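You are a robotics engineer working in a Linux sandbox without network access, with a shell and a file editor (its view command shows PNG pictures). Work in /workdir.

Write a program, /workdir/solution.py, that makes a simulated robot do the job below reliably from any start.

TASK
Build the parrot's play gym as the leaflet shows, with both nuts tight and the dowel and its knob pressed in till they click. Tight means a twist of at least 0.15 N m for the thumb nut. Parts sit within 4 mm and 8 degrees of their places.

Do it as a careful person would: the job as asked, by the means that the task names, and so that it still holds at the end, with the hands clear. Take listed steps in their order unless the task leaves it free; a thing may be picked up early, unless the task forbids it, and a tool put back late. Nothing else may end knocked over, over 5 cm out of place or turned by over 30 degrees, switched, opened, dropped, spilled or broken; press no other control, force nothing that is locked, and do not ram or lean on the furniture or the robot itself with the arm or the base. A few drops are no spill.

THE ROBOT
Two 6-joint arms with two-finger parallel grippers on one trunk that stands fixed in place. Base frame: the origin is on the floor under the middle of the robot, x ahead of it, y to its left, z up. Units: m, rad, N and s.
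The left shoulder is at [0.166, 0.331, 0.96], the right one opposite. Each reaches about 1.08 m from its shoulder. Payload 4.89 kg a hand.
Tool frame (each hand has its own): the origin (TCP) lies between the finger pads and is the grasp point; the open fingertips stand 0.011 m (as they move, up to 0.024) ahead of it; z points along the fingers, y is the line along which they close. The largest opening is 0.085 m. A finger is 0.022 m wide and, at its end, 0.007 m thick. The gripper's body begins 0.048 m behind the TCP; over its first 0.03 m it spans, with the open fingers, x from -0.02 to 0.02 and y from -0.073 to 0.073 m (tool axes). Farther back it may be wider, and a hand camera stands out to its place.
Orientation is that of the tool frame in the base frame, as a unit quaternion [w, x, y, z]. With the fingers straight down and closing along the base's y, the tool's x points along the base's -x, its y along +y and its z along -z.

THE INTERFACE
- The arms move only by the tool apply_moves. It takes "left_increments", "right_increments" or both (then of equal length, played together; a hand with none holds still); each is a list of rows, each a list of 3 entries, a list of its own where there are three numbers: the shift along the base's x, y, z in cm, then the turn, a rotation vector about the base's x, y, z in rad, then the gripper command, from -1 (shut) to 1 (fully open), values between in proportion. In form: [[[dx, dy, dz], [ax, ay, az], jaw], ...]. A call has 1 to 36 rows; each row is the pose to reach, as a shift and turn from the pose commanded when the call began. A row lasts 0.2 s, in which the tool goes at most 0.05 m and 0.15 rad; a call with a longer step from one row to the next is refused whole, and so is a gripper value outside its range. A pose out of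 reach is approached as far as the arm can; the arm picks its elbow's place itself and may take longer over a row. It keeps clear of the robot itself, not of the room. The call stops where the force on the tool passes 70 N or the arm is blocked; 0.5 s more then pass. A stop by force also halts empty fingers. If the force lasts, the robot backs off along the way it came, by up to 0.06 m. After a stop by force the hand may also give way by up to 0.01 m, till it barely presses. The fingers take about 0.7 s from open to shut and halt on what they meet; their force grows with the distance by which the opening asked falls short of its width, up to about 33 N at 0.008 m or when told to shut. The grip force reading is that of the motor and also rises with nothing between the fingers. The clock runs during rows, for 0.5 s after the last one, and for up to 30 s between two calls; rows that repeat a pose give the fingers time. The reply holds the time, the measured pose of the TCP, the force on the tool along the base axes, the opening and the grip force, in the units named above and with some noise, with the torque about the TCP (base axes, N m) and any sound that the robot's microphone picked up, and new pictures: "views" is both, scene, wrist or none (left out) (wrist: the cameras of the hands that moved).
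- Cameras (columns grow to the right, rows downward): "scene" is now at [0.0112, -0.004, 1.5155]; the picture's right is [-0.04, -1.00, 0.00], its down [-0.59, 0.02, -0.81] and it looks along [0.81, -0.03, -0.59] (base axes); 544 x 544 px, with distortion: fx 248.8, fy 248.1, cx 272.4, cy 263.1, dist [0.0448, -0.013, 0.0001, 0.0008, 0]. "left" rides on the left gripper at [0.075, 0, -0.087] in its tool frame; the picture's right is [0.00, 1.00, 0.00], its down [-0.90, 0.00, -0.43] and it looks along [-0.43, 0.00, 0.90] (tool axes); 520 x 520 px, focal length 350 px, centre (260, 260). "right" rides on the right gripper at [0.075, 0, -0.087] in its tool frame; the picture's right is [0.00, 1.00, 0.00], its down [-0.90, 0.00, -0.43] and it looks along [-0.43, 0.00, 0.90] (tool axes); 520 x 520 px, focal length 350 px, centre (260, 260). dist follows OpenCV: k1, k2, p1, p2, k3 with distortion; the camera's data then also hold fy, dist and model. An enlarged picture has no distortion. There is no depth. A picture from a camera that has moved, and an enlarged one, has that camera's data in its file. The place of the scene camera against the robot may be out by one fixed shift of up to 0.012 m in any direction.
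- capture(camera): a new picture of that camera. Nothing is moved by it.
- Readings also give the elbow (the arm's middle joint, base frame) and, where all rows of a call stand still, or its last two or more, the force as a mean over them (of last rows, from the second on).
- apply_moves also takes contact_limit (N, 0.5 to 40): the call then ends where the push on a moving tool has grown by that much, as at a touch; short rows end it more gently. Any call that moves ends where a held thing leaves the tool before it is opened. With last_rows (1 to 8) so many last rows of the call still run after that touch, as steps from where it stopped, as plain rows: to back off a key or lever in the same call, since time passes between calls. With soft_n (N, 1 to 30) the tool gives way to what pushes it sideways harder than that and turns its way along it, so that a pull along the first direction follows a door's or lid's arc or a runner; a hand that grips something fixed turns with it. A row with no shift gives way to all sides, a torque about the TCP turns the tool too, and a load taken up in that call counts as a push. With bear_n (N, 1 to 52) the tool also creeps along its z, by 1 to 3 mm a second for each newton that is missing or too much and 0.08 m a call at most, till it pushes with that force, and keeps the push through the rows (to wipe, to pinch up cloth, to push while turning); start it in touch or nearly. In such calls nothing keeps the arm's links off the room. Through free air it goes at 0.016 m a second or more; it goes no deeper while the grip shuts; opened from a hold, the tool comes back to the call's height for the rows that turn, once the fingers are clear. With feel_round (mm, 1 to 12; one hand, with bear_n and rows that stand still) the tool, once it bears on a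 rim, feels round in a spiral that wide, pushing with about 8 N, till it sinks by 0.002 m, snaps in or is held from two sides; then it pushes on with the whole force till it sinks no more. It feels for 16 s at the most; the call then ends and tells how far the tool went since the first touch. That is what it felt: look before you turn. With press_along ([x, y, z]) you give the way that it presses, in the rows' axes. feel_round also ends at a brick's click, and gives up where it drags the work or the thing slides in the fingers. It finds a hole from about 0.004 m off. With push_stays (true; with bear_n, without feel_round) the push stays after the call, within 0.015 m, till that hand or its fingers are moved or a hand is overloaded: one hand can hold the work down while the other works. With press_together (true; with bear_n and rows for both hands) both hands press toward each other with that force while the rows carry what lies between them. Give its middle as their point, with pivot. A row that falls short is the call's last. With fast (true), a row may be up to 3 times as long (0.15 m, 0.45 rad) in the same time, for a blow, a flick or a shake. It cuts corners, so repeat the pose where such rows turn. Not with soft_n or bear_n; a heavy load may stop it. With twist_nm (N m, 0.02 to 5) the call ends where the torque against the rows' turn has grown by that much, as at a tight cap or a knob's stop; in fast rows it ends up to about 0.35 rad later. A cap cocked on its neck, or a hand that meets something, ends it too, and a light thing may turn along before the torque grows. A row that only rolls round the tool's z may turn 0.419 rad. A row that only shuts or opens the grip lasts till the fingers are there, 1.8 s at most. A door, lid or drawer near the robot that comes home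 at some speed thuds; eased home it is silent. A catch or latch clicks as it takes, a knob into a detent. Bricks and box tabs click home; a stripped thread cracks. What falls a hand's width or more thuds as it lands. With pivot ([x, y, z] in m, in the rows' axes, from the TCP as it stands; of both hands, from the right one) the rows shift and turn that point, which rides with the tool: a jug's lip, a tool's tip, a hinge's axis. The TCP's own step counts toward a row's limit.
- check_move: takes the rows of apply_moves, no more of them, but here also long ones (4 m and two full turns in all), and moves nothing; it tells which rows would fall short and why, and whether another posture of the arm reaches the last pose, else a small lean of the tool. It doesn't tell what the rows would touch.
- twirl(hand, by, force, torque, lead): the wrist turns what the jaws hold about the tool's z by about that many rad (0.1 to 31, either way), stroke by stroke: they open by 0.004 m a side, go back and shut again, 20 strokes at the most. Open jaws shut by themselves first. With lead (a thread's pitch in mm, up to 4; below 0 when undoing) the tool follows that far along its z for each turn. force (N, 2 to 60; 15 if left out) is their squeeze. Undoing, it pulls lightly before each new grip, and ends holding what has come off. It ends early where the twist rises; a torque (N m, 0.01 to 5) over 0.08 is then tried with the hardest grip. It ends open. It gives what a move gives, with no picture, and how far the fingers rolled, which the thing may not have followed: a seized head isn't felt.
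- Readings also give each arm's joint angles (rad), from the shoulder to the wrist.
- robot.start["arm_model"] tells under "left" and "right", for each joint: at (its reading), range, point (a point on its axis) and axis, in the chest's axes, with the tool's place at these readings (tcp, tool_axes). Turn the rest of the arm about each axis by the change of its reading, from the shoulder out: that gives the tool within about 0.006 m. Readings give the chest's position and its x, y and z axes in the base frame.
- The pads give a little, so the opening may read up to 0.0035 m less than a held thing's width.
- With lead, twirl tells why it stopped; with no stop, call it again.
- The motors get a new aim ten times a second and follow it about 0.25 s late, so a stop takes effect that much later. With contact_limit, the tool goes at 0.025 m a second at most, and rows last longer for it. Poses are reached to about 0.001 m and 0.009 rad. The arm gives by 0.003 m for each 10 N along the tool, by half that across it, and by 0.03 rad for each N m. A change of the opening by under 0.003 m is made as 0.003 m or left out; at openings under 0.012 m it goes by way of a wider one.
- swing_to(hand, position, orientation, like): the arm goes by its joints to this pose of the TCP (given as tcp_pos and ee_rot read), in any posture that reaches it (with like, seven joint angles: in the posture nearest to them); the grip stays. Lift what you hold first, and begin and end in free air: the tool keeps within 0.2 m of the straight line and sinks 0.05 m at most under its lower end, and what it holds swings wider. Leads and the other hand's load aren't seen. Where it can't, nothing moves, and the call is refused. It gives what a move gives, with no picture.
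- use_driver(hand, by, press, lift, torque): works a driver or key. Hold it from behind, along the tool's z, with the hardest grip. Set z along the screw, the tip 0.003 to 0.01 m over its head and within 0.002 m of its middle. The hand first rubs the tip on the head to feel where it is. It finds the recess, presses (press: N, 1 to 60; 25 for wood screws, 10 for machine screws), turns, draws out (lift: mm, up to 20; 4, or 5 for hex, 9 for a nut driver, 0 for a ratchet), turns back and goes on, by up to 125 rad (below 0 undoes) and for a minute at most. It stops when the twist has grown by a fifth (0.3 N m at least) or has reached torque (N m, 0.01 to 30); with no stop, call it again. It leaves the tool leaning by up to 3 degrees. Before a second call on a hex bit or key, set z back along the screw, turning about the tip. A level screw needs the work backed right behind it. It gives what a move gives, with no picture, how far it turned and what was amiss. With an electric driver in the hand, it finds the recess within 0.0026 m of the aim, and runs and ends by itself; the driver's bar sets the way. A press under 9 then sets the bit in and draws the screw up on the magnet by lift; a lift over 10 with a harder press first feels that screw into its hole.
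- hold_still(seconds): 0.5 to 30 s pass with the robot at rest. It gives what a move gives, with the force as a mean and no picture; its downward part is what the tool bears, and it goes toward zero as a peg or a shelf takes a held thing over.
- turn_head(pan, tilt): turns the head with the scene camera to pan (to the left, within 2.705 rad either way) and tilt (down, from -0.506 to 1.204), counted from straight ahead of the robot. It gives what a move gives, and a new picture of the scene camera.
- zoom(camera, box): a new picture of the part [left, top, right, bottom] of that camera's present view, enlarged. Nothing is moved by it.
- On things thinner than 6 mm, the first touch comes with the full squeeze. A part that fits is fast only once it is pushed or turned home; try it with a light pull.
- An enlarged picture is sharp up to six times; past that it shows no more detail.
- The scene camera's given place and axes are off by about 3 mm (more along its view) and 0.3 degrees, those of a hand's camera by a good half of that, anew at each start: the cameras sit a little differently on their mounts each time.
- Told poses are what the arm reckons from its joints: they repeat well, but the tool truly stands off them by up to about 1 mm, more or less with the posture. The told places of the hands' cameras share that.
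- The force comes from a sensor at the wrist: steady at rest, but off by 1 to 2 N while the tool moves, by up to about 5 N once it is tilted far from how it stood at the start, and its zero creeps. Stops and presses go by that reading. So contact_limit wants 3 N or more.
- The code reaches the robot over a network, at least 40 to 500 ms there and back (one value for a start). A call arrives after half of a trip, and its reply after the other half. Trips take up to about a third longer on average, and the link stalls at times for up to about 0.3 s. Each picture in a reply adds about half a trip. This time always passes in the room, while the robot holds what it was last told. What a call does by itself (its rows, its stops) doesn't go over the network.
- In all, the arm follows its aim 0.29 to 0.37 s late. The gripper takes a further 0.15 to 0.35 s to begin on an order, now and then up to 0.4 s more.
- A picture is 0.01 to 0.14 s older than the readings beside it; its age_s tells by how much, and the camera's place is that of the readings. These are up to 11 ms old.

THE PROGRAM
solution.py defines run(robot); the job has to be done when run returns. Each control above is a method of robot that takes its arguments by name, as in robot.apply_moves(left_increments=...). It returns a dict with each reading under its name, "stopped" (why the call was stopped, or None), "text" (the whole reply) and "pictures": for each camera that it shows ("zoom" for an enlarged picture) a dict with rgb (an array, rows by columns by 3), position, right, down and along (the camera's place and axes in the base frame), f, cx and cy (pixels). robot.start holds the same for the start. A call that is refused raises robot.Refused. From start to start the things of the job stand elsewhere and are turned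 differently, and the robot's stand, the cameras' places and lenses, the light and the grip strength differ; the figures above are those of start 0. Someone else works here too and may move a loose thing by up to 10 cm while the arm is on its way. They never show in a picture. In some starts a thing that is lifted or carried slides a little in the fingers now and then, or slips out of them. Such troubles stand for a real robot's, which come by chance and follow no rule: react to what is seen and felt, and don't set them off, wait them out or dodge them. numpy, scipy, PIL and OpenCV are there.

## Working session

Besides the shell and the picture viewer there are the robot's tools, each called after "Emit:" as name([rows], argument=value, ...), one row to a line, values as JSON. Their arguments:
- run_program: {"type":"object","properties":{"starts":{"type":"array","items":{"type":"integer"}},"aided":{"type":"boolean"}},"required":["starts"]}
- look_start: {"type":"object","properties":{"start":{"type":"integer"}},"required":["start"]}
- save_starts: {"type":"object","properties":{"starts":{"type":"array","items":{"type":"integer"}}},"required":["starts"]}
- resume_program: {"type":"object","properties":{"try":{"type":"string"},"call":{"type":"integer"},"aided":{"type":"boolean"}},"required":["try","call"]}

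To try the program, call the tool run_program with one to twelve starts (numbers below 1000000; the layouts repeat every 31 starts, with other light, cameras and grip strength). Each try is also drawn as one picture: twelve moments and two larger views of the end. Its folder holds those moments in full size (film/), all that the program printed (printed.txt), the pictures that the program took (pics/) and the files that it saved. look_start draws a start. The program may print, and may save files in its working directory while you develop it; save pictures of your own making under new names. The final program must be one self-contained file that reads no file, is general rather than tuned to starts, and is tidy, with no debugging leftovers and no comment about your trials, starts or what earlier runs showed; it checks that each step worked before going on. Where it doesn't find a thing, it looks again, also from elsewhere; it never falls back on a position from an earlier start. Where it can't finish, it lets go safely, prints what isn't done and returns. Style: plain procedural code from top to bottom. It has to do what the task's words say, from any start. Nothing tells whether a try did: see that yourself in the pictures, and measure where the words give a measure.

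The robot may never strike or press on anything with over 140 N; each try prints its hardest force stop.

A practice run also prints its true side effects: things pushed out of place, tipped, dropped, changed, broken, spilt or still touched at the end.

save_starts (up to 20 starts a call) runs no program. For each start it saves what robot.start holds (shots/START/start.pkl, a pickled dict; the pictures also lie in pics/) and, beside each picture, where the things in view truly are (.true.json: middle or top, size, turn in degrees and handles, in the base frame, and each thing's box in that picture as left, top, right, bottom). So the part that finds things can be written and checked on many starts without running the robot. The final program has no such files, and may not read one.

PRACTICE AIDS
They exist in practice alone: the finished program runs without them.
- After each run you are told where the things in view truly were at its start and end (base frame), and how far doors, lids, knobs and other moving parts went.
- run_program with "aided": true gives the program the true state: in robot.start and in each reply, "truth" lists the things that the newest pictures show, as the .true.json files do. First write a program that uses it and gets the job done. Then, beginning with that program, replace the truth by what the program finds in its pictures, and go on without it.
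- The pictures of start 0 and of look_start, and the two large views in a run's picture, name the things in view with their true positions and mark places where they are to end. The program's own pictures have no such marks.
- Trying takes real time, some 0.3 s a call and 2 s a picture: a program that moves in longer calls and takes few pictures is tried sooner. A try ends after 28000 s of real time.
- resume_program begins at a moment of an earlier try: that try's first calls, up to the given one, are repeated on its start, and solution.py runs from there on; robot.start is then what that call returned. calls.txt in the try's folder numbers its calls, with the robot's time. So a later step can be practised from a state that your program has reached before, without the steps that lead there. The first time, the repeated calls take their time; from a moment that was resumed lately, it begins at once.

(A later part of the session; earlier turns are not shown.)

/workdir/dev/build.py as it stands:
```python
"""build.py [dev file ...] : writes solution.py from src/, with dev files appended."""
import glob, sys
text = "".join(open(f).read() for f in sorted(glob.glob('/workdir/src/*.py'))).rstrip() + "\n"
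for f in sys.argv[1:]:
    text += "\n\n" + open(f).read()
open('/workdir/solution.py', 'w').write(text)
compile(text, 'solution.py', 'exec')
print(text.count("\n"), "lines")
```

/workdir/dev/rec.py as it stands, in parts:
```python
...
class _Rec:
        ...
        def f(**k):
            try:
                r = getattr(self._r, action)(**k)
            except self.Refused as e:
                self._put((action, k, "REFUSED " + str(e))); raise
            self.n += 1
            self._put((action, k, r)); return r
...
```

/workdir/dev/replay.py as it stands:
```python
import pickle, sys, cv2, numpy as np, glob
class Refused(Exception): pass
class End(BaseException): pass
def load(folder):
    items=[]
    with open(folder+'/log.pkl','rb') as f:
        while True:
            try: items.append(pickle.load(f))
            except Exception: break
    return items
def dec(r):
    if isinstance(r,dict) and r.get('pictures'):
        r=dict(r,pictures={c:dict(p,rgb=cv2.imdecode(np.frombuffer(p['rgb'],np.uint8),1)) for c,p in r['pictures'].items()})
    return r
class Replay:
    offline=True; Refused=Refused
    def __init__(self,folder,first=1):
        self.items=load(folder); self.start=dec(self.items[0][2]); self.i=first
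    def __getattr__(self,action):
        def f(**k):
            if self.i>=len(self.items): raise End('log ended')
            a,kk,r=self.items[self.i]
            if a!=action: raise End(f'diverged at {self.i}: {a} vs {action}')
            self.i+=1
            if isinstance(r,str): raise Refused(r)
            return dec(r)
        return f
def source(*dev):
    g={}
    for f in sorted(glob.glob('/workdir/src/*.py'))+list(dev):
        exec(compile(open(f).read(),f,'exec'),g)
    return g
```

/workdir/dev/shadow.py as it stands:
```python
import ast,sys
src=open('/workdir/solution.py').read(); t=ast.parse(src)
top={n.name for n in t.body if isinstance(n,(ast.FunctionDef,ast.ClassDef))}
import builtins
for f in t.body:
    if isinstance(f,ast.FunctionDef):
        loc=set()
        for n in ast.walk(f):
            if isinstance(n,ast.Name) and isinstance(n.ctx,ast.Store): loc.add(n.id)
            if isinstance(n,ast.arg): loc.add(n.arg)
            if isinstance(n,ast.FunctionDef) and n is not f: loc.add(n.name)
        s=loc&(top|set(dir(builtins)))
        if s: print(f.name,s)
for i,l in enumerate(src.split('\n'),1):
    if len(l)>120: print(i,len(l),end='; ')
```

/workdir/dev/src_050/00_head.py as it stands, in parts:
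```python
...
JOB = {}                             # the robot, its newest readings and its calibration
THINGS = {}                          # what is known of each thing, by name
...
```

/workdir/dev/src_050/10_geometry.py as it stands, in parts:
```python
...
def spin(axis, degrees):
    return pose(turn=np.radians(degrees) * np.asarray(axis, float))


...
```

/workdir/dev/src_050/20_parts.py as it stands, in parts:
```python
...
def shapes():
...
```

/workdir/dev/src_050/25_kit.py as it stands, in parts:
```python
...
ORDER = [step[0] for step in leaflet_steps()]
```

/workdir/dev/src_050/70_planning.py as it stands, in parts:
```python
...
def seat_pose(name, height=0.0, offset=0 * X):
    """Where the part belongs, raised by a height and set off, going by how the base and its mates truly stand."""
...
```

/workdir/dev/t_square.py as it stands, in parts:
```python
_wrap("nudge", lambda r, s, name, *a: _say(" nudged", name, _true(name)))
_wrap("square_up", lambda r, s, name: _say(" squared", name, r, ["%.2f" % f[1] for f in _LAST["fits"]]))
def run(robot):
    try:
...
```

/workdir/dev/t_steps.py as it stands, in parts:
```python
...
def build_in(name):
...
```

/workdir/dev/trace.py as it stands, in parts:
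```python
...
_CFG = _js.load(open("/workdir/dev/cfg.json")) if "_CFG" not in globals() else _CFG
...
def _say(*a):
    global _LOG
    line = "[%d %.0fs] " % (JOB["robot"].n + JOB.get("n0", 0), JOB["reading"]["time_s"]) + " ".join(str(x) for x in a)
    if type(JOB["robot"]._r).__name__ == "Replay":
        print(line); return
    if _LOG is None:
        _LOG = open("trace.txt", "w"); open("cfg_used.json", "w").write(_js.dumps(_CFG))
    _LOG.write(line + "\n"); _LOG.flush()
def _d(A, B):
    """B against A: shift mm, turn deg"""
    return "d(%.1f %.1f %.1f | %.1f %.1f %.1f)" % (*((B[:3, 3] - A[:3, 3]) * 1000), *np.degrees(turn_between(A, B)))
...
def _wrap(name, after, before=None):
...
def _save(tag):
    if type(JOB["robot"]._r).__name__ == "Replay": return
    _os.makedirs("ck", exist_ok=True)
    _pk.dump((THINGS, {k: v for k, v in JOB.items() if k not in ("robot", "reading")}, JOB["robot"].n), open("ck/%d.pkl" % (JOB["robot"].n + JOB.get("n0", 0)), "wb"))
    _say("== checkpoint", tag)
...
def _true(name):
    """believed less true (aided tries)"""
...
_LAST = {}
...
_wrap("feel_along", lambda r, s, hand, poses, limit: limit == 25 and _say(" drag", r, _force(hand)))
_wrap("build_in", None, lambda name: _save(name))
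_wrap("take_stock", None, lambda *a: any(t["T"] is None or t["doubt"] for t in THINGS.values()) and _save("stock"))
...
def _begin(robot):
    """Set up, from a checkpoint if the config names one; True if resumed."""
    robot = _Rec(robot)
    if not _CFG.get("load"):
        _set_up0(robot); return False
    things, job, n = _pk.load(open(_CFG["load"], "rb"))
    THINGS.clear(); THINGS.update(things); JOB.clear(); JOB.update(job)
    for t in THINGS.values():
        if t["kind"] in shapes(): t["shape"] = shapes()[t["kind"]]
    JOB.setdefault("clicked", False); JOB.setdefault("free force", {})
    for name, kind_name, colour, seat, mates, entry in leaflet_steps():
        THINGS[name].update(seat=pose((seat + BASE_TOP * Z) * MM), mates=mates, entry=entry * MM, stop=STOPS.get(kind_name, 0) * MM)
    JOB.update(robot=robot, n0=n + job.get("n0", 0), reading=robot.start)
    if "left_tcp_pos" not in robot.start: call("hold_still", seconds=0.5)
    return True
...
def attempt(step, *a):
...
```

```bash
cd /workdir; grep -h "checkpoint blue block" runs/049_start*/trace.txt; for s in 106 143 90 99; do grep "checkpoint" runs/049_start$s/trace.txt | tr '\n' ';' | cut -c1-900; echo; done; cat dev/x.py | head -40; cat src/80_handling.py | sed -n 1,330p
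```

```text
[487 1254s] == checkpoint blue block
[512 1442s] == checkpoint blue block
[471 1327s] == checkpoint blue block
[474 1281s] == checkpoint blue block
[36 123s] == checkpoint right post;[55 170s] == checkpoint left post;[74 213s] == checkpoint perch;[76 219s] == checkpoint stock;[104 297s] == checkpoint left nut;[201 588s] == checkpoint right nut;[334 901s] == checkpoint right ladder side;[354 951s] == checkpoint left ladder side;[373 995s] == checkpoint red rung;[392 1038s] == checkpoint yellow rung;[410 1076s] == checkpoint green rung;[430 1121s] == checkpoint blue rung;[449 1172s] == checkpoint dowel;[487 1254s] == checkpoint blue block;[508 1308s] == checkpoint orange wheel;[528 1362s] == checkpoint purple hexagon;[548 1420s] == checkpoint yellow wheel;[567 1476s] == checkpoint red block;[587 1523s] == checkpoint green knob;[617 1599s] == checkpoint back cup;[636 1637s] == checkpoint front cup;

[71 256s] == checkpoint right post;[90 305s] == checkpoint left post;[109 349s] == checkpoint perch;[115 363s] == checkpoint stock;[124 402s] == checkpoint stock;[150 490s] == checkpoint left nut;[242 765s] == checkpoint right nut;[356 1058s] == checkpoint right ladder side;[376 1110s] == checkpoint left ladder side;[397 1159s] == checkpoint red rung;[416 1203s] == checkpoint yellow rung;[434 1245s] == checkpoint green rung;[453 1290s] == checkpoint blue rung;[475 1346s] == checkpoint dowel;[512 1442s] == checkpoint blue block;[534 1499s] == checkpoint orange wheel;[554 1557s] == checkpoint purple hexagon;[574 1610s] == checkpoint yellow wheel;[581 1638s] == checkpoint stock;[607 1708s] == checkpoint red block;[626 1755s] == checkpoint green knob;[660 1835s] == checkpoint back cup;[679 1878s] == checkpoint front cup;

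[36 128s] == checkpoint right post;[56 171s] == checkpoint left post;[75 219s] == checkpoint perch;[96 264s] == checkpoint left nut;[158 485s] == checkpoint right nut;[270 773s] == checkpoint right ladder side;[298 861s] == checkpoint left ladder side;[333 957s] == checkpoint red rung;[368 1049s] == checkpoint yellow rung;[388 1105s] == checkpoint green rung;[410 1162s] == checkpoint blue rung;[443 1253s] == checkpoint dowel;[471 1327s] == checkpoint blue block;[474 1334s] == checkpoint stock;[514 1422s] == checkpoint orange wheel;[534 1478s] == checkpoint purple hexagon;[565 1550s] == checkpoint yellow wheel;[586 1615s] == checkpoint red block;[610 1668s] == checkpoint green knob;[651 1773s] == checkpoint back cup;[676 1877s] == checkpoint front cup;

[47 144s] == checkpoint right post;[69 200s] == checkpoint left post;[88 246s] == checkpoint perch;[107 293s] == checkpoint left nut;[220 611s] == checkpoint right nut;[311 877s] == checkpoint right ladder side;[331 930s] == checkpoint left ladder side;[351 977s] == checkpoint red rung;[369 1018s] == checkpoint yellow rung;[388 1067s] == checkpoint green rung;[390 1072s] == checkpoint stock;[415 1134s] == checkpoint blue rung;[434 1182s] == checkpoint dowel;[474 1281s] == checkpoint blue block;[495 1336s] == checkpoint orange wheel;[514 1396s] == checkpoint purple hexagon;[533 1451s] == checkpoint yellow wheel;[552 1517s] == checkpoint red block;[571 1564s] == checkpoint green knob;[602 1638s] == checkpoint back cup;[623 1684s] == checkpoint front cup;[630 1703s] == checkpoint stock;

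import sys; sys.path.insert(0,'dev')
from replay import *
def env(ck,*dev):
    g={'_CFG':{}}
    for f in sorted(glob.glob('/workdir/src/*.py'))+['dev/rec.py','dev/trace.py',*dev]: exec(compile(open(f).read(),f,'exec'),g)
    things,job,n=pickle.load(open(ck,'rb'))
    folder=ck.split('/ck/')[0]; it=load(folder)
    for t in things.values():
        t.setdefault('dead_ends',{'left':0,'right':0}); t.setdefault('missed',np.zeros(3))
        if t['kind'] in g['shapes'](): t['shape']=g['shapes']()[t['kind']]
    g['THINGS'].update(things); g['JOB'].update(job)
    g['JOB']['reading']=next(r for a,k,r in it[n::-1] if isinstance(r,dict) and 'left_tcp_pos' in r)
    g['JOB']['robot']=g['_Rec'](Replay(folder,n+1)); g['JOB']['n0']=job.get('n0',0)+n
    g['it']=it
    return g
def overlay(g,view,items,box=None,k=3,others=()):
    im=cv2.resize(view['rgb'][...,::-1].copy(),None,fx=k,fy=k,interpolation=cv2.INTER_CUBIC)
    for (shape,T),col in zip(items,[(255,0,255),(0,255,255),(255,255,0),(0,0,255)]*5):
        for p in g['outline'](shape,T,view,others)['pixels']: cv2.circle(im,tuple(np.round((p*k+(k-1)/2)*16).astype(int)),14,col,-1,cv2.LINE_AA,4)
    if view['camera']!='scene': im=im[::-1,::-1]
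    if box: x,y,w,h=box; im=im[y*k:(y+h)*k,x*k:(x+w)*k]
    return im.copy()
def view_of(g,n,n0=0):
    it=g['it']; i=n-n0
    g['JOB']['reading']=next(r for a,k,r in it[i::-1] if isinstance(r,dict) and 'left_tcp_pos' in r)
    return g['as_view'](it[i][1]['camera'],list(dec(it[i][2])['pictures'].values())[0])
# ---------------------------------------------------------------- taking and placing

def feel_along(hand, poses, limit):
    """Run through poses until the tool meets something; True if it did."""
    return play(hand, poses, contact_limit=limit) is not None


def take(name, plan):
    """Pick the part up; False if it lies otherwise than was planned for."""
    hand, thing, source = plan["hand"], THINGS[name], plan["source"]
    opening = plan["width"] + source["gap"]
    JOB["jaw"][hand] = min(opening, JOB["jaw"][hand])
    travel(hand, plan["hover"])
    if JOB["jaw"][hand] < opening - 0.01:
        set_jaw(hand, opening)
    middle = apply(thing["T"], thing["shape"]["middle"])
    borne_out = np.linalg.norm(middle - thing["missed"]) < 0.003     # by the search that followed a miss from here
    if not (sight(look(hand), name) or borne_out):
        thing["missed"] = middle
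        thing["doubt"] = THINGS[thing["on"] or name]["doubt"] = True
        raise Mishap(f"the {name} is not where it was")
    change = thing["T"] @ inverse(source["T"])
    at, hover = change @ plan["take"], change @ plan["hover"]
    if gap_between(at, plan["take"]) > 0.04:
        source = dict(source, T=thing["T"], gripped=change @ source["gripped"], others=solids([name]))
        if not in_reach(hand, at) or access(hand, source, at, plan["width"])[0] is None:
            return False
    JOB["jaw"][hand] = opening
    glide(hand, line(tool(hand), hover) + [hover] * 2)
    if not feel_along(hand, line(hover, at, 0.005) + [at], 7):
        set_jaw(hand, 0.0)
    width = float(reading(hand, "opening"))
    if JOB["jaw"][hand] == 0 and -0.004 < width - plan["width"] < 0.002:
        thing.update(hand=hand, width=width,
                     in_hand=inverse(tool(hand)) @ at @ inverse(plan["leave"]) @ plan["target"]["T"])
        if not feel_along(hand, line(at, shifted(at, Z * source["lift"]), 0.004), 18):
            thing["on"] = None
            return True
    thing.update(hand=None, doubt=True)
    set_jaw(hand, opening)
    go_straight(hand, hover)
    raise Mishap(f"the fingers did not get the {name} up")


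def size_up(hand, name, built_in):
    """Measure the held part, and what it is to go onto, in one picture."""
    thing, view = THINGS[name], look(hand)
    fit_in_hand(view, name)
    held = [(thing["shape"], thing["T"], MM)]
    if built_in and not fit_base(view, held):
        raise Mishap("the base is not where it was")
    for mate in thing["mates"] if built_in else ():
        fit_mate(view, mate, held)


def line_up(hand, name, goal, height, built_in):
    """Carry the part to a height over its goal, with a look on the way in case it has slid down."""
    thing = THINGS[name]
    travel(hand, drawn_in(hand, goal(height + SLIDE) @ inverse(thing["in_hand"])))
    size_up(hand, name, built_in)
    for allowed in (0.002, 0.002, 0.0025, 0.003):
        T = goal(height) @ inverse(thing["in_hand"])
        JOB["aim"][hand] = tool(hand)
        if posture(hand, T)["stretch"] > MAX_STRETCH + 0.003 or np.linalg.norm(turn_between(tool(hand), T)) > 0.4:
            raise Mishap(f"the {name} has shifted too far in the fingers")
        over = shifted(T, Z * max(0.0, tool(hand)[2, 3] - T[2, 3]) / 2)
        if feel_along(hand, line(tool(hand), over, 0.005) + line(over, T, 0.005) + [T], 6):
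            go_straight(hand, shifted(tool(hand), Z * 0.015))
        size_up(hand, name, built_in)
        if farthest(thing["shape"], goal(height), thing["T"]) < allowed:
            return
    raise Mishap(f"the {name} cannot be lined up")


def lower(hand, name, goal, top, entry, limit):
    """Lower the part towards its goal, and on beyond it, until it meets something."""
    thing, heights, height = THINGS[name], [top, top], top
    while height > -SLIDE:
        height -= 1.3 * MM if height < 6 * MM or -5 * MM < height - entry < 3 * MM else 3.5 * MM
        heights.append(height)
    feel_along(hand, [goal(height) @ inverse(thing["in_hand"]) for height in heights], limit)


def let_go(hand, name):
    """Open the fingers and draw the hand away from the part."""
    thing = THINGS[name]
    thing.update(hand=None, last=thing["T"])
    opening = thing["width"] + FINGER_GAP
    set_jaw(hand, opening)
    away = way_out(hand, tool(hand), opening, [(thing["shape"], thing["T"], 0.0)], solids([name]))[0]
    go_straight(hand, shifted(tool(hand), -0.05 * tool(hand)[:3, 2]) if away is None else away, 0.012)


def lay_down(name, T):
    """Put the held part down at a resting pose."""
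    thing, hand = THINGS[name], THINGS[name]["hand"]

    def goal(height):
        return shifted(T, Z * height)

    line_up(hand, name, goal, HOVER, False)
    lower(hand, name, goal, HOVER, 0.0, 3.5)
    let_go(hand, name)
    thing["T"] = T


def regard_as(name, plan):
    """Of the held part's like turns, go by the one that the plan has chosen."""
    THINGS[name]["in_hand"] = inverse(plan["leave"]) @ plan["target"]["T"]
    check_hold(plan["hand"])


def put_aside(name):
    """Lay the held part down wherever its grip allows; False if that is nowhere."""
    plan = plan_shift(name)
    if plan:
        regard_as(name, plan)
        lay_down(name, plan["target"]["T"])
    return plan is not None


def set_down_as_held(name):
    """Lower the held part onto a free spot, if it can be just as it hangs, and let it topple if it will."""
    thing, hand = THINGS[name], THINGS[name]["hand"]
    spots = sorted(free_spots(name, solids(), 20), key=lambda spot: not on_table(spot, 1.5 * thing["shape"]["size"]))
    for stance, spot in itertools.product([tool(hand), pointing(0 * X, 0, 25), pointing(0 * X)], spots):
        cloud = apply(stance @ thing["in_hand"], thing["shape"]["cloud"])
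        down = shifted(stance, spot - [*cloud[:, :2].mean(0), cloud[:, 2].min()])
        over = shifted(down, 0.03 * Z)
        if (in_reach(hand, over) and hand_room(hand, down, thing["width"], [], LEAST_ROOM) >= LEAST_ROOM
                and route(hand, over, (0.016, 0.008))):
            travel(hand, over)
            feel_along(hand, line(over, shifted(down, -0.005 * Z), 0.003), 4)
            let_go(hand, name)
            thing["doubt"] = True
            return
    raise Mishap(f"there is no place to lay the {name} down")


def empty_hands(but=None):
    """Lay down whatever is held, but for one part."""
    for name in map(held_by, HANDS):
        if name not in (None, but) and not put_aside(name):
            set_down_as_held(name)
            take_stock()


def carry_out(plan):
    """Pick up the part that the plan is for, and lay it down unless it is bound for its seat; False if not taken."""
    name = plan["source"]["name"]
    if not take(name, plan):
        return False
    if not plan["final"]:
        lay_down(name, plan["target"]["T"])
    return True


def remoteness(T):
    """How far the posts and the ladder stand from the nearer shoulder at the most, with the base at the pose T."""
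    places = np.c_[[*POST_HOLES, np.mean(LADDER_SLOTS, 0)], np.zeros(3)] * MM
    post, other_post, ladder = from_shoulders(apply(T, places))
    return max(EASY_REACH, post, other_post, ladder + BEHIND_PERCH * (T[0, 0] < 0))


def best_shift(cost, others):
    """A clear shift of the base that lowers the cost of its pose without crowding other things much; or None."""
    shape, start = THINGS["base"]["shape"], THINGS["base"]["T"]
    berth = max(MM, room(shape, start, others, 0.007) - MM)

    def burden(shift):
        T = shifted(start, shift)
        return cost(T) + 0.2 * np.linalg.norm(shift) - sum(room(shape, T, [solid], 0.025) for solid in others)

    shifts = [(burden(shift), *shift) for shift in box(np.arange(-0.1, 0.05, 0.01), np.arange(-0.08, 0.09, 0.01), [0])
              if cost(shifted(start, shift)) < cost(start) - 0.012]
    worst = burden(0 * X) - 0.008
    for value, *shift in sorted(shifts):
        path = line(start, shifted(start, shift), 0.008)
        if value < worst and all(room(shape, T, others, berth) >= berth for T in path):
            return np.array(shift)
    return None


def on_strip(pitch):
    """The tool pose with a fingertip in each of the base's two slots."""
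    base = THINGS["base"]["T"]
    tips = np.array([*np.mean(LADDER_SLOTS, 0), BASE_TOP - 5.5 + 11 * np.sin(np.radians(pitch))]) * MM
    return pointing(apply(base, tips), (heading(base) + 90) % 180 - 90, pitch) @ pose(-Z * reach_of_tips(STRIP))


def slide_base(cost):
    """Slide the base to a pose of less cost, held by the strip between its empty slots; False if that can't be done."""
    base, opening = THINGS["base"], STRIP + 0.0055
    riders = [name for name in ORDER if THINGS[name]["on"] == "base"]
    others = solids(["base", *riders])
    shift = None if any(THINGS[name]["kind"] == "side" for name in riders) else best_shift(cost, others)
    holds = [] if shift is None else [
        (pose_costs(hand, on_strip(pitch), 0.08), hand, pitch) for hand in HANDS for pitch in range(0, 40, 5)
        if hand_room(hand, on_strip(pitch), opening, solids(["base"]), 0.005) >= 0.005
        and all(in_reach(hand, T) and hand_room(hand, T, opening, others, 0.005) >= 0.005
                for T in line(on_strip(pitch), shifted(on_strip(pitch), shift), 0.015))]
    if not holds or min(holds)[0] == np.inf:
        return False
    _, hand, pitch = min(holds)
    JOB["jaw"][hand] = opening
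    travel(hand, shifted(on_strip(pitch), Z * 0.04))
    if not fit_base(look(hand)):
        raise Mishap("the base is not where it was")
    go_straight(hand, shifted(on_strip(pitch), Z * 0.012), 0.01)
    feel_along(hand, line(tool(hand), on_strip(pitch), 0.002) + [on_strip(pitch)], 5)
    set_jaw(hand, 0.0)
    at = tool(hand)
    if abs(reading(hand, "opening") - STRIP) < 0.004:
        feel_along(hand, line(at, shifted(at, shift), 0.004) + [shifted(at, shift)], 25)
        settle("base", shifted(base["T"], (tool(hand) - at)[:3, 3] * [1, 1, 0]))
    set_jaw(hand, opening)
    go_straight(hand, shifted(tool(hand), Z * 0.04), 0.01)
    if not fit_base(look(hand)):
        raise Mishap("the base has not come along")
    return True
```

```bash
cd /workdir; sed -n '/^def has_moved/,$p' src/75_looking.py; grep -n "def leaflet_steps" -A32 src/25_kit.py src/20_parts.py | cut -c1-170
```

```text
def has_moved(name, tiles):
    """Whether the head's pictures have changed where the thing stood, and no longer show it there."""
    thing = THINGS[name]
    view, pixels = max(((view, outline(thing["shape"], thing["T"], view, solids([name]))["pixels"]) for view in tiles),
                       key=lambda pair: len(pair[1]))
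    if len(pixels) < 15 or view["changed"][tuple(pixels.astype(int).T[::-1])].mean() < 0.3:
        return False
    T, score = fit_near(name, thing["T"], view)
    return score < (SURE if name in BOARDS else FOUND) or farthest(thing["shape"], T, thing["T"]) > 0.008


def knocked_out(name, tiles):
    """Whether a part that was built in is plainly seen lying elsewhere."""
    if THINGS[name]["kind"] not in ("rung", "cup") or not has_moved(name, tiles):
        return False
    T, score = likeliest([fit for view in tiles for fit in find_in(view, name)])
    return score > SURE and np.linalg.norm((T - THINGS[name]["T"])[:2, 3]) > 0.04


def take_stock(keep=False):
    """Look round, and find anew whatever is missing, in doubt or no longer where it was; may keep the pictures."""
    tiles = look_round()
    for name in BOARDS:
        if THINGS[name]["doubt"] or has_moved(name, tiles):
            locate_board(name)
    for name in ORDER:
        thing = THINGS[name]
        if thing["done"]:
            thing["doubt"] = knocked_out(name, tiles)
        elif thing["T"] is not None and not (thing["hand"] or thing["on"] or thing["doubt"]):
            thing["doubt"] = has_moved(name, tiles)
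    for name in ORDER:
        if THINGS[name]["doubt"] or THINGS[name]["T"] is None and not THINGS[name]["sought"]:
            locate(name, tiles)
    if keep:
        JOB["tiles"] = tiles


# ---------------------------------------------------------------- measuring at the seat

def fit_in_hand(view, name):
    """See how the part sits between the pads: as it was taken, slid, or swung round as well."""
    thing, others = THINGS[name], solids()
    start = view["tool"] @ thing["in_hand"]
    shape = as_seen(thing["shape"], start, view) if thing["kind"] == "post" else thing["shape"]
    closing, tcp = view["tool"][:3, 1], view["tool"][:3, 3]
    up = unit(Z - closing * closing[2])
    moves = np.kron(np.eye(2), [np.cross(closing, up), up, closing])[[0, 1, 5, 2, 3, 4]]
    between_pads = apply(view["tool"], pad_points([0]) * MM + Z * reach_of_tips(thing["width"]))

    def best_fit(guesses, trust, doubt, expected=start):
        fits = [(start, 0.0)]
        for T, share, count in (refine(shape, guess, [view], moves, others, trust) for guess in guesses):
            shift = apply(T @ inverse(expected), tcp) - tcp
            aside, rise = np.linalg.norm(shift - up * (shift @ up)), max(0.0, shift @ up)
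            if depth_outside(shape, apply(inverse(T), between_pads)).min() < 2 * MM:
                fits.append((T, share * count / (count + 5) - doubt - 20 * aside - 30 * rise))
        return likeliest(fits)

    near = [start] + search(shape, [start], view, moves[[0, 3]], (0.003, 0.0015), 0.5 * MM, others)
    slid = [shifted(start, -up * drop) for drop in (-0.004, -0.002, *np.arange(0.002, 0.032, 0.0025))]
    fits = [best_fit(near, (1.2 * MM, 0.2 * MM, 0.003, 0.7 * MM, 0.003, 0.003), 0.0),
            best_fit(slid, (0.7 * MM, 2 * MM, 0.002, 0.7 * MM, 0.003, 0.003), 0.06)]
    for quarters in (0, 2, 1, 3) if shape["size"] < SMALL else (0, 2):
        if likeliest(fits)[1] < SURE:
            expected = turned(start, closing * quarters * np.pi / 2, apply(start, shape["middle"]))
            swung = [turned(shifted(expected, -up * drop), closing * angle, tcp)
                     for drop in np.arange(0, 0.03, 0.007) for angle in np.radians(np.arange(-45, 46, 3))]
            fits.append(best_fit(search(shape, swung, view, moves[:2], (0.006, 0.004), MM, others, 8),
                                 (4 * MM, 4 * MM, 0.05, 0.7 * MM, 0.02, 0.02), 0.2 if quarters else 0.15, expected))
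    T = likeliest(fits)[0]
    thing.update(T=T, in_hand=inverse(view["tool"]) @ T)


def follow(shape, start, guesses, view, moves, others, trusts, reaches, price):
    """The best fit from any of the guesses: with the start well trusted, or less so if that fits much better."""
    fits = [(refine(shape, start, [view], moves, others, trust, reaches, guess), doubt)
            for guess in [start] + guesses for trust, doubt in zip(trusts, (0.0, 0.1))]
    return max(fits, key=lambda pair: pair[0][1] - pair[1] - price * farthest(shape, pair[0][0], start))[0]


def fit_base(view, held=()):
    """Measure the base anew, as far as the view shows enough of it; False if it isn't where it was."""
    base, others = THINGS["base"], solids(["base"]) + list(held)
    shape, start, trust = base["shape"], base["T"], np.array([0.4 * MM, 0.4 * MM, 0.002])
    guesses = search(shape, [start], view, FLAT_MOVES, (0.009, 0.009, 0.004), 1.5 * MM, others)
    trusts, reaches = (trust, 6 * trust), (4, 2.5, 1.5, 0.8, 0.5)
    T, share, count = follow(shape, start, guesses, view, FLAT_MOVES, others, trusts, reaches, 10)
    base["doubt"] = count >= 60 and share <= 0.5 and refine(shape, T, [view], FLAT_MOVES, others, trust, [4])[1] < 0.75
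    if count >= 60 and share > 0.5:
        settle("base", T)
    return not base["doubt"]


def fit_mate(view, name, held=()):
    """Measure how a built-in part stands and leans; the view's own error in height is fitted along and left out."""
    thing, others = THINGS[name], solids([name]) + list(held)
    shape, start = thing["shape"], thing["T"]
    lever = start[:3, 3] - apply(start, shape["middle"])
    moves = np.r_[[np.r_[np.cross(lever, axis), axis] / np.linalg.norm(lever) for axis in (X, Y)], MOVES[:3]]
    guesses = search(shape, [start], view, moves[:2], (0.004, 0.004), 0.5 * MM, others)
    trusts = np.array([(0.5, 0.5, 0.5, 0.5, 0.3), (1.5, 1.5, 0.5, 0.5, 0.3)]) * MM
    T, share, count = follow(shape, start, guesses, view, moves, others, trusts, (2, 1.5, 1, 0.7, 0.5), 20)
    if count >= 20 and share > 0.4:
        thing["T"] = shifted(T, Z * (start - T)[2, 3])


def see_top(name):
    """Measure the dowel from two sides, or its knob from above; returns how far the top stands off its place."""
    thing = THINGS[name]
    points, top = apply(thing["T"], thing["shape"]["skin"]), thing["shape"]["high"] * Z
    if name == "dowel":
        views = [look_at(points, lambda ray: abs(ray @ way) < 0.3 and ray[2] > -0.8) for way in (Y, X)]
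        for view in filter(None, views * 2):
            fit_base(view)
            fit_mate(view, name)
    else:
        view = look_at(points, lambda ray: ray[2] < -0.9)
        if view and fit_base(view):
            sight(view, name)
    return (apply(thing["T"], top) - apply(THINGS["base"]["T"] @ thing["seat"], top)) * [1, 1, 0]


def over_seat(name, T):
    """Whether the part, at this pose, is at its seat or on the way into it."""
    offset = (T - seat_pose(name))[:3, 3]
    return lean(T) < 10 and np.linalg.norm(offset[:2]) < 0.012 and offset[2] < THINGS[name]["entry"] + 0.004


def inspect(view, name):
    """Measure how a part sits at its seat; True if it is home, False if it is askew or isn't there."""
    thing = THINGS[name]
    fit_base(view)
    for mate in thing["mates"]:
        fit_mate(view, mate)
    seat, trust = seat_pose(name), (0.7 * MM, 0.7 * MM, 2 * MM, 0.02, 0.02, 0.03)
    guesses = [shifted(seat, Z * height) for height in np.arange(0, thing["entry"] + 0.006, 0.003)]
    if thing["kind"] == "side":                      # it can jam with one end of its tab on the slot's rim
        guesses += [turned(seat, angle * seat[:3, 1], apply(seat, 0.04 * np.sign(angle) * X))
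                    for angle in (-0.15, -0.1, -0.05, 0.05, 0.1, 0.15)]
    fits = [likeness(name, T, view, MOVES, trust) for T in guesses + [T for T in [thing["T"]] if T is not None]]
    T, score = max(fits, key=lambda fit: fit[1] + 0.05 * (fit is fits[0]))
    if score < FOUND:
        thing.update(last=seat, T=None, on=None)
        return False
    home = abs(T[2, 3] - seat[2, 3]) < 2.8 * MM and np.linalg.norm(turn_between(T, seat)) < np.radians(6)
    thing.update(T=seat if home else T, on="base")
    return home


src/25_kit.py:56:def leaflet_steps():
src/25_kit.py-57-    """The parts in the leaflet's order.
src/25_kit.py-58-
src/25_kit.py-59-    Each has a name, kind, colour, seat over the base's top (mm), the parts that it goes onto,
src/25_kit.py-60-    and how far (mm) it slides from the first touch to its seat."""
src/25_kit.py-61-    posts, sides = ("left post", "right post"), ("left ladder side", "right ladder side")
src/25_kit.py-62-    slot_x, slot_y = np.mean(LADDER_SLOTS, 0)
src/25_kit.py-63-    stack = (("blue", "block", 6.5), ("orange", "wheel", 24.5), ("purple", "hexagon", 40.5), ("yellow", "wheel", 58.5),
src/25_kit.py-64-             ("red", "block", 74.5), ("green", "knob", 105))
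src/25_kit.py-65-    return [
src/25_kit.py-66-        *[(name, "post", "wood", (*hole, 0), (), 16) for name, hole in zip(posts[::-1], POST_HOLES[::-1])],
src/25_kit.py-67-        ("perch", "perch", "wood", (POST_HOLES[0][0], 0, 150), posts, 26),
src/25_kit.py-68-        *[(f"{side} nut", "nut", "white", (*hole, 168), (post,), 8)
src/25_kit.py-69-          for side, hole, post in zip(HANDS, POST_HOLES, posts)],
src/25_kit.py-70-        *[(name, "side", "wood", (*slot, 0), (), 12) for name, slot in zip(sides[::-1], LADDER_SLOTS[::-1])],
src/25_kit.py-71-        *[(f"{colour} rung", "rung", colour, (slot_x + x, slot_y, z + 7), sides, 20)
src/25_kit.py-72-          for colour, (x, z) in zip(("red", "yellow", "green", "blue"), NOTCHES)],
src/25_kit.py-73-        ("dowel", "dowel", "wood", (*DOWEL_HOLE, 0), (), 15),
src/25_kit.py-74-        *[(f"{colour} {piece}", piece, colour, (*DOWEL_HOLE, z), ("dowel",), 119 - z) for colour, piece, z in stack],
src/25_kit.py-75-        *[(f"{row} cup", "cup", "steel", (*hole, -CUP_DEPTH), (), CUP_DEPTH)
src/25_kit.py-76-          for row, hole in zip(("back", "front"), CUP_HOLES)],
src/25_kit.py-77-    ]
src/25_kit.py-78-
src/25_kit.py-79-
src/25_kit.py-80-ORDER = [step[0] for step in leaflet_steps()]
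src/25_kit.py-81-
src/25_kit.py-82-
```

```bash
cd /workdir; python - <<'E'
p='dev/trace.py'; s=open(p).read()
s=s.replace('''    for t in THINGS.values():
        if t["kind"] in shapes(): t["shape"]''','''    for t in THINGS.values():
        t.setdefault("askew", False); t.setdefault("resets", 0)
        if t["kind"] in shapes(): t["shape"]''')
s=s.replace('''_wrap("build_in", None, lambda name: _save(name))''','''_wrap("nudge", lambda r, s, name, *a: _say(" nudged", name, _true(name)))
_wrap("has_spun", lambda r, s, name: _say(" spun?", name, r, "%.2f" % max([0] + [f[1] for f in _LAST["fits"]]), _LAST["fits"] and _d(seat_pose(name), max(_LAST["fits"], key=lambda f: f[1])[0]), [(u["yaw"]) for u in JOB.get("truth") or [] if "base" in u["name"] or THINGS[name]["colour"] in u["name"] and "chew" in u["name"]]))
_wrap("build_in", None, lambda name: _save(name))''')
open(p,'w').write(s)
p='dev/x.py'; s=open(p).read()
s=s.replace("t.setdefault('missed',np.zeros(3))","t.setdefault('missed',np.zeros(3)); t.setdefault('askew',False); t.setdefault('resets',0)")
open(p,'w').write(s)
E
cat > dev/t_spin.py <<'E'
_CASES = {1254: ("106", 487, {"blue block": 39}), 1442: ("143", 512, {"purple hexagon": 22, "red block": -30}),
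          1327: ("90", 471, {"blue block": -20, "purple hexagon": -15}), 1281: ("99", 474, {})}
def run(robot):
    try:
        t = robot.start["time_s"] if "time_s" in robot.start else robot.hold_still(seconds=0.5)["time_s"]
        start, n, spun = _CASES[min(_CASES, key=lambda k: abs(k - t))]
        _CFG["load"] = "/workdir/runs/049_start%s/ck/%d.pkl" % (start, n)
        _begin(robot)
        for name in ORDER[12:18]:
            yaw, seat = spun.get(name, 0), THINGS[name]["seat"]
            THINGS[name]["seat"] = seat @ spin(Z, yaw)
            print(name, build_in(name))
            attempt(take_stock, True)
            THINGS[name]["seat"] = seat
            if yaw: THINGS[name]["T"] = seat_pose(name)
        print([(n, THINGS[n]["askew"], THINGS[n]["resets"], THINGS[n]["done"]) for n in ORDER[12:18]])
    except Exception:
        print(_tb.format_exc()[-900:])
E
echo '{}' > dev/cfg.json; python dev/build.py dev/rec.py dev/trace.py dev/t_steps.py dev/t_spin.py; sed -n 485,489p runs/049_start106/calls.txt; grep -n "def likeliest" -A4 src/*.py
```

```text
2991 lines
485 1254.6 s zoom
486 1254.8 s zoom
487 1255.0 s zoom
488 1260.1 s apply_moves
489 1260.2 s capture
src/50_finding.py:247:def likeliest(fits):
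src/50_finding.py-248-    """The best of some (pose, likeness) pairs."""
src/50_finding.py-249-    return max(fits, key=lambda fit: fit[1], default=(None, 0.0))
src/50_finding.py-250-
src/50_finding.py-251-
```

Emit:
resume_program(try="049_start106", call=487, aided=true)

```text
start 106: the program ran to its end; ended at 1798 s after 183 calls; force stops 0; side effects: none; picture: runs/051_start106/film.png
truly, at the start (base frame, m): play gym base middle [0.855, 0.081, 0.752], turned -88.0 degrees; perch post middle [0.857, 0.447, 0.841], turned -84.0 degrees; perch post middle [0.932, 0.455, 0.841], turned -84.0 degrees; long perch middle [0.702, 0.002, 0.749], turned 82.0 degrees; ladder side middle [0.898, 0.395, 0.814], turned -84.0 degrees; ladder side middle [0.903, 0.342, 0.814], turned -84.0 degrees; red rung middle [0.749, 0.33, 0.749], turned -112.0 degrees; yellow rung middle [0.631, 0.067, 0.749], turned -88.0 degrees; green rung middle [0.66, 0.4, 0.749], turned 73.0 degrees; blue rung middle [0.96, 0.524, 0.749], turned 7.0 degrees; blue chew block middle [0.751, -0.26, 0.749], turned -16.0 degrees; orange chew wheel middle [0.987, -0.425, 0.748], turned 13.0 degrees; purple chew block middle [0.649, -0.408, 0.749], turned 112.0 degrees; yellow chew wheel middle [0.934, -0.214, 0.748], turned 56.0 degrees; red chew block middle [0.789, -0.382, 0.749], turned -71.0 degrees; feed cup middle [0.844, -0.162, 0.758], turned -7.0 degrees
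truly, at the end (base frame, m): play gym base middle [0.855, 0.081, 0.752], turned -88.0 degrees; perch post middle [0.928, -0.052, 0.844], turned -90.0 degrees; perch post middle [0.918, 0.218, 0.844], turned -89.0 degrees; long perch middle [0.923, 0.082, 0.924], turned 92.0 degrees; ladder side middle [0.827, 0.122, 0.817], turned -88.0 degrees; ladder side middle [0.824, 0.188, 0.817], turned -88.0 degrees; red rung middle [0.777, 0.153, 0.798], turned 92.0 degrees; yellow rung middle [0.809, 0.154, 0.824], turned -88.0 degrees; green rung middle [0.841, 0.155, 0.85], turned -88.0 degrees; blue rung middle [0.874, 0.156, 0.876], turned 92.0 degrees; blue chew block middle [0.816, 0.041, 0.78], turned 2.0 degrees; orange chew wheel middle [0.816, 0.041, 0.797], turned -21.0 degrees; purple chew block middle [0.816, 0.041, 0.814], turned 152.0 degrees; yellow chew wheel middle [0.816, 0.041, 0.831], turned 62.0 degrees; red chew block middle [0.816, 0.041, 0.848], turned -88.0 degrees; feed cup middle [0.844, -0.162, 0.758], turned -7.0 degrees
blue block True
orange wheel True
purple hexagon True
yellow wheel True
red block True
green knob True
[('blue block', np.False_, 2, True), ('orange wheel', False, 0, True), ('purple hexagon', np.False_, 0, True), ('yellow wheel', False, 0, True), ('red block', np.False_, 0, True), ('green knob', False, 0, True)]
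```

```bash
cd /workdir; d=$(ls -d runs/* | tail -1); echo $d; grep -v "text:\| mate\| in hand\|lower short\| sight" $d/trace.txt | cut -c1-220 | head -90
```

```text
runs/051_start106
[487 1255s] == checkpoint blue block
[487 1255s] plan blue block right c2.5 t30 a-17 undr s0.502 -> t30 a41 undr s0.663  grip [-3. -0. 29.] (1s)
[493 1270s]  take True F[ 0.4 -0.8 -1.2] T[ 0.1  -0.03  0.05] o32.0
[499 1289s]  threaded True calls 1 F[-0.3  0.6 -0.1] T[-0.06 -0.07 -0.01] o32.0 short 101.5 of 112.5
[504 1302s]  inspect blue block True 0.92 (rival 0.31) d(-0.3 -0.1 -0.3 | -0.4 0.5 -0.1) ERR(-0.1 0.5 -0.0 t0)
[508 1308s]  stock
[508 1308s] == checkpoint orange wheel
[508 1308s] plan orange wheel right c3.5 t30 a-6 undr s0.705 -> t30 a2 undr s0.680  grip [-3.  0. 28.] (6s)
[514 1328s]  take True F[ 0.5 -0.4 -0.2] T[0.07 0.04 0.05] o35.3
[520 1347s]  threaded True calls 1 F[ 0.1 -0.3 -0.3] T[ 0.06 -0.05  0.05] o35.3 short 82.7 of 94.5
[524 1359s]  inspect orange wheel True 0.96 (rival 0.55) d(-0.0 0.1 0.2 | 0.1 -0.3 -0.0) ERR(-0.8 0.1 -0.0 t0)
[527 1369s]  spun? blue block True 0.83 d(0.3 0.1 0.0 | 0.0 0.0 38.5) [-88.0, 41.0]
[527 1369s] plan SHIFT orange wheel right c3.6 t30 a47 undr s0.666 -> t30 a30 undr s0.568 STAGE(675.0 75.0 739.5 y0.0 l0.0) grip [-2. -1. 28.] (32s)
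[534 1423s]  take True F[0.2 0.7 0.4] T[-0.08  0.03  0.01] o35.3
[544 1448s]  spun? blue block True 0.88 d(-0.6 -0.3 0.0 | 0.0 0.0 38.3) [-88.0, 41.0]
[552 1474s]  nudged blue block ERR(-0.2 0.2 -0.0 t0)
[555 1483s]  spun? blue block False 0.96 d(0.4 -0.1 0.0 | 0.0 0.0 -0.1) [-88.0, 2.0]
[555 1483s] plan orange wheel right c3.5 t30 a30 undr s0.568 -> t30 a2 undr s0.679  grip [-3. -0. 28.] (12s)
[562 1514s]  take True F[ 0.2  0.3 -0.2] T[-0.01 -0.01  0.03] o35.3
[567 1529s]  threaded True calls 1 F[ 0.7 -0.5 -0.2] T[0.08 0.05 0.06] o35.3 short 82.7 of 94.5
[571 1540s]  inspect orange wheel True 0.97 (rival 0.37) d(-0.1 -0.0 0.2 | 0.1 -0.2 -0.0) ERR(-0.2 0.4 -0.0 t0)
[574 1551s]  spun? blue block False 0.81 d(-0.5 -0.6 0.0 | 0.0 0.0 0.3) [-88.0, 2.0]
[578 1556s]  stock
[578 1556s] == checkpoint purple hexagon
[578 1556s] plan purple hexagon right c3.3 t20 a-8 undr s0.389 -> t20 a32 undr s0.694  grip [-6. -3. 34.] (5s)
[584 1574s]  take True F[ 0.6 -0.2 -0.7] T[0.03 0.05 0.01] o34.7
[590 1596s]  threaded True calls 1 F[0.3 0.5 0.2] T[-0.08  0.03  0.01] o34.3 short 67.5 of 78.5
[594 1606s]  inspect purple hexagon True 0.92 (rival 0.41) d(-0.2 -0.0 -0.7 | -0.1 0.3 0.3) ERR(-0.3 0.3 -0.0 t0)
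[598 1613s]  stock
[598 1613s] == checkpoint yellow wheel
[598 1613s] plan yellow wheel right c2.6 t10 a11 undr s0.750 -> t10 a17 undr s0.747  grip [ 3.  1. 29.] (8s)
[604 1636s]  take True F[ 0.6 -0.2 -0.8] T[0.03 0.07 0.  ] o38.0
[609 1653s]  threaded True calls 1 F[0.6 0.1 0.1] T[-0.01  0.1   0.01] o38.0 short 49.7 of 60.5
[613 1662s]  inspect yellow wheel True 0.87 (rival 0.47) d(0.1 -0.5 -0.2 | -0.1 -0.3 -0.0) ERR(-0.8 0.2 -0.0 t0)
[616 1673s]  spun? purple hexagon False 0.81 d(0.2 -0.5 0.0 | 0.0 0.0 -0.4) [-88.0, 152.0]
[620 1678s]  stock
[620 1678s] == checkpoint red block
[620 1678s] plan red block right c2.2 t0 a0 undr s0.618 -> t0 a0 undr s0.789  grip [ 0.  0. 29.] (2s)
[626 1693s]  take True F[ 0.6 -0.2 -0.6] T[ 0.02  0.08 -0.03] o32.0
[632 1712s]  threaded True calls 1 F[ 0.  -0.2  0.1] T[0.02 0.01 0.  ] o32.0 short 33.4 of 44.5
[636 1720s]  inspect red block True 0.82 (rival 0.42) d(0.3 -0.4 -0.1 | 0.2 0.2 0.1) ERR(0.1 0.1 -0.0 t0)
[640 1726s]  stock
[640 1726s] == checkpoint green knob
[640 1726s] plan green knob right c1.4 t10 a11 undr s0.616 -> t10 a17 undr s0.755  grip [ 3.  1. 29.] (1s)
[646 1740s]  take True F[ 0.5  0.3 -0.7] T[-0.04  0.05 -0.01] o23.8
[651 1756s]  threaded True calls 1 F[ 0.4  0.2 -0.3] T[-0.03  0.05  0.  ] o23.8 short 3.0 of 14.0
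[659 1778s]  bear 25 {} d(1.0 -0.6 -1.4 | -0.2 -0.6 0.1) F[-0.6  0.7 25.6] T[ 0.01 -0.01 -0.01] o0.0 
[660 1780s]  bear 6 {} d(-0.5 0.1 0.2 | 0.2 0.4 0.0) F[ 0.  -0.3  5.8] T[ 0.01 -0.05 -0.01] o0.0 
[664 1787s]  top off green knob [-0.2 -0.3 -0. ]
[666 1793s]  spun? red block False 0.93 d(0.4 -0.4 0.0 | 0.0 0.0 -0.4) [-88.0, -88.0]
[670 1798s]  stock
```

```bash
cd /workdir; echo '{}' > dev/cfg.json; python dev/build.py; python dev/shadow.py; python dev/unused.py; awk 'length>120' solution.py | wc -l; grep -n "open(\|pickle\|truth\|_CFG\|import " solution.py; diff dev/plain_050.py solution.py; cp solution.py dev/plain_052.py; rm -rf dev/src_052; cp -r src dev/src_052; nproc; uptime
```

```text
2738 lines
unused {'run'}
long lines []
0
7:import functools
8:import itertools
10:import cv2
11:import numpy as np
12:from scipy.spatial import ConvexHull
13:from scipy.spatial.transform import Rotation
1231c1231,1232
<                         sought=False, missed=np.zeros(3), dead_ends=dict.fromkeys(HANDS, 0), **more)
---
>                         sought=False, askew=False, resets=0, missed=np.zeros(3), dead_ends=dict.fromkeys(HANDS, 0),
>                         **more)
2520c2521
<     thing, others = THINGS[name], solids([name, "dowel"])
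---
>     thing, others = THINGS[name], solids([name])
2554,2562c2555,2562
< def square_up(name):
<     """Turn the top chew square to the base again if it has spun on the dowel; True if it had to be turned."""
<     thing = THINGS[name]
<     for count in range(3):
<         seat = seat_pose(name)
<         view = look_at(apply(seat, thing["shape"]["skin"]))
<         T, score = likeliest([likeness(name, seat @ spin(Z, yaw), view) for yaw in range(-42, 45, 6) if view])
<         if score < SURE or abs(turn_between(T, seat)[2]) < np.radians(5):
<             return count > 0
---
> def has_spun(name):
>     """Look whether a chew with corners stands askew on the dowel."""
>     thing, seat = THINGS[name], seat_pose(name)
>     half = 180 // len(KINDS[thing["kind"]]["turns"])
>     view = look_at(apply(seat, thing["shape"]["skin"]), lambda ray: ray[2] > -0.8)
>     T, score = likeliest([likeness(name, seat @ spin(Z, yaw), view) for yaw in range(3 - half, half, 6) if view])
>     thing["askew"] = score > SURE and abs(turn_between(T, seat)[2]) > np.radians(5)
>     if thing["askew"]:
2564,2565c2564,2579
<         nudge(name, turned(np.eye(4), turn_between(T, seat), T[:3, 3]))
<     return True
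---
>     return thing["askew"]
> 
> 
> def square_up(over):
>     """Turn the chew under this part square again if it has spun, with a wheel taken off first; True if it had."""
>     name = ORDER[ORDER.index(over) - 1]
>     thing = THINGS[name]
>     while has_spun(name) and thing["resets"] < 4:
>         thing["resets"] += 1
>         if THINGS[over]["kind"] == "wheel" and THINGS[over]["on"]:
>             plan = plan_shift(over, source_site(over, solids([over])))
>             if not (plan and carry_out(plan)):
>                 raise Mishap(f"the {over} cannot be taken off the {name}")
>         else:
>             nudge(name, turned(np.eye(4), turn_between(thing["T"], seat_pose(name)), thing["T"][:3, 3]))
>     return thing["resets"] > 0
2637c2651
<     if thing["kind"] == "knob" and attempt(square_up, ORDER[ORDER.index(name) - 1]):
---
>     if thing["kind"] == "knob" and attempt(square_up, name):
2639c2653,2655
<     return True
---
>     if thing["kind"] == "wheel":
>         square_up(name)
>     return thing["on"] == "base"
2721c2737
<     undone = [name for name in ORDER if not THINGS[name]["done"]]
---
>     undone = [name for name in ORDER if not THINGS[name]["done"] or THINGS[name]["askew"]]
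2
 22:53:37 up 16:08,  0 users,  load average: 0.08, 0.04, 0.00
```

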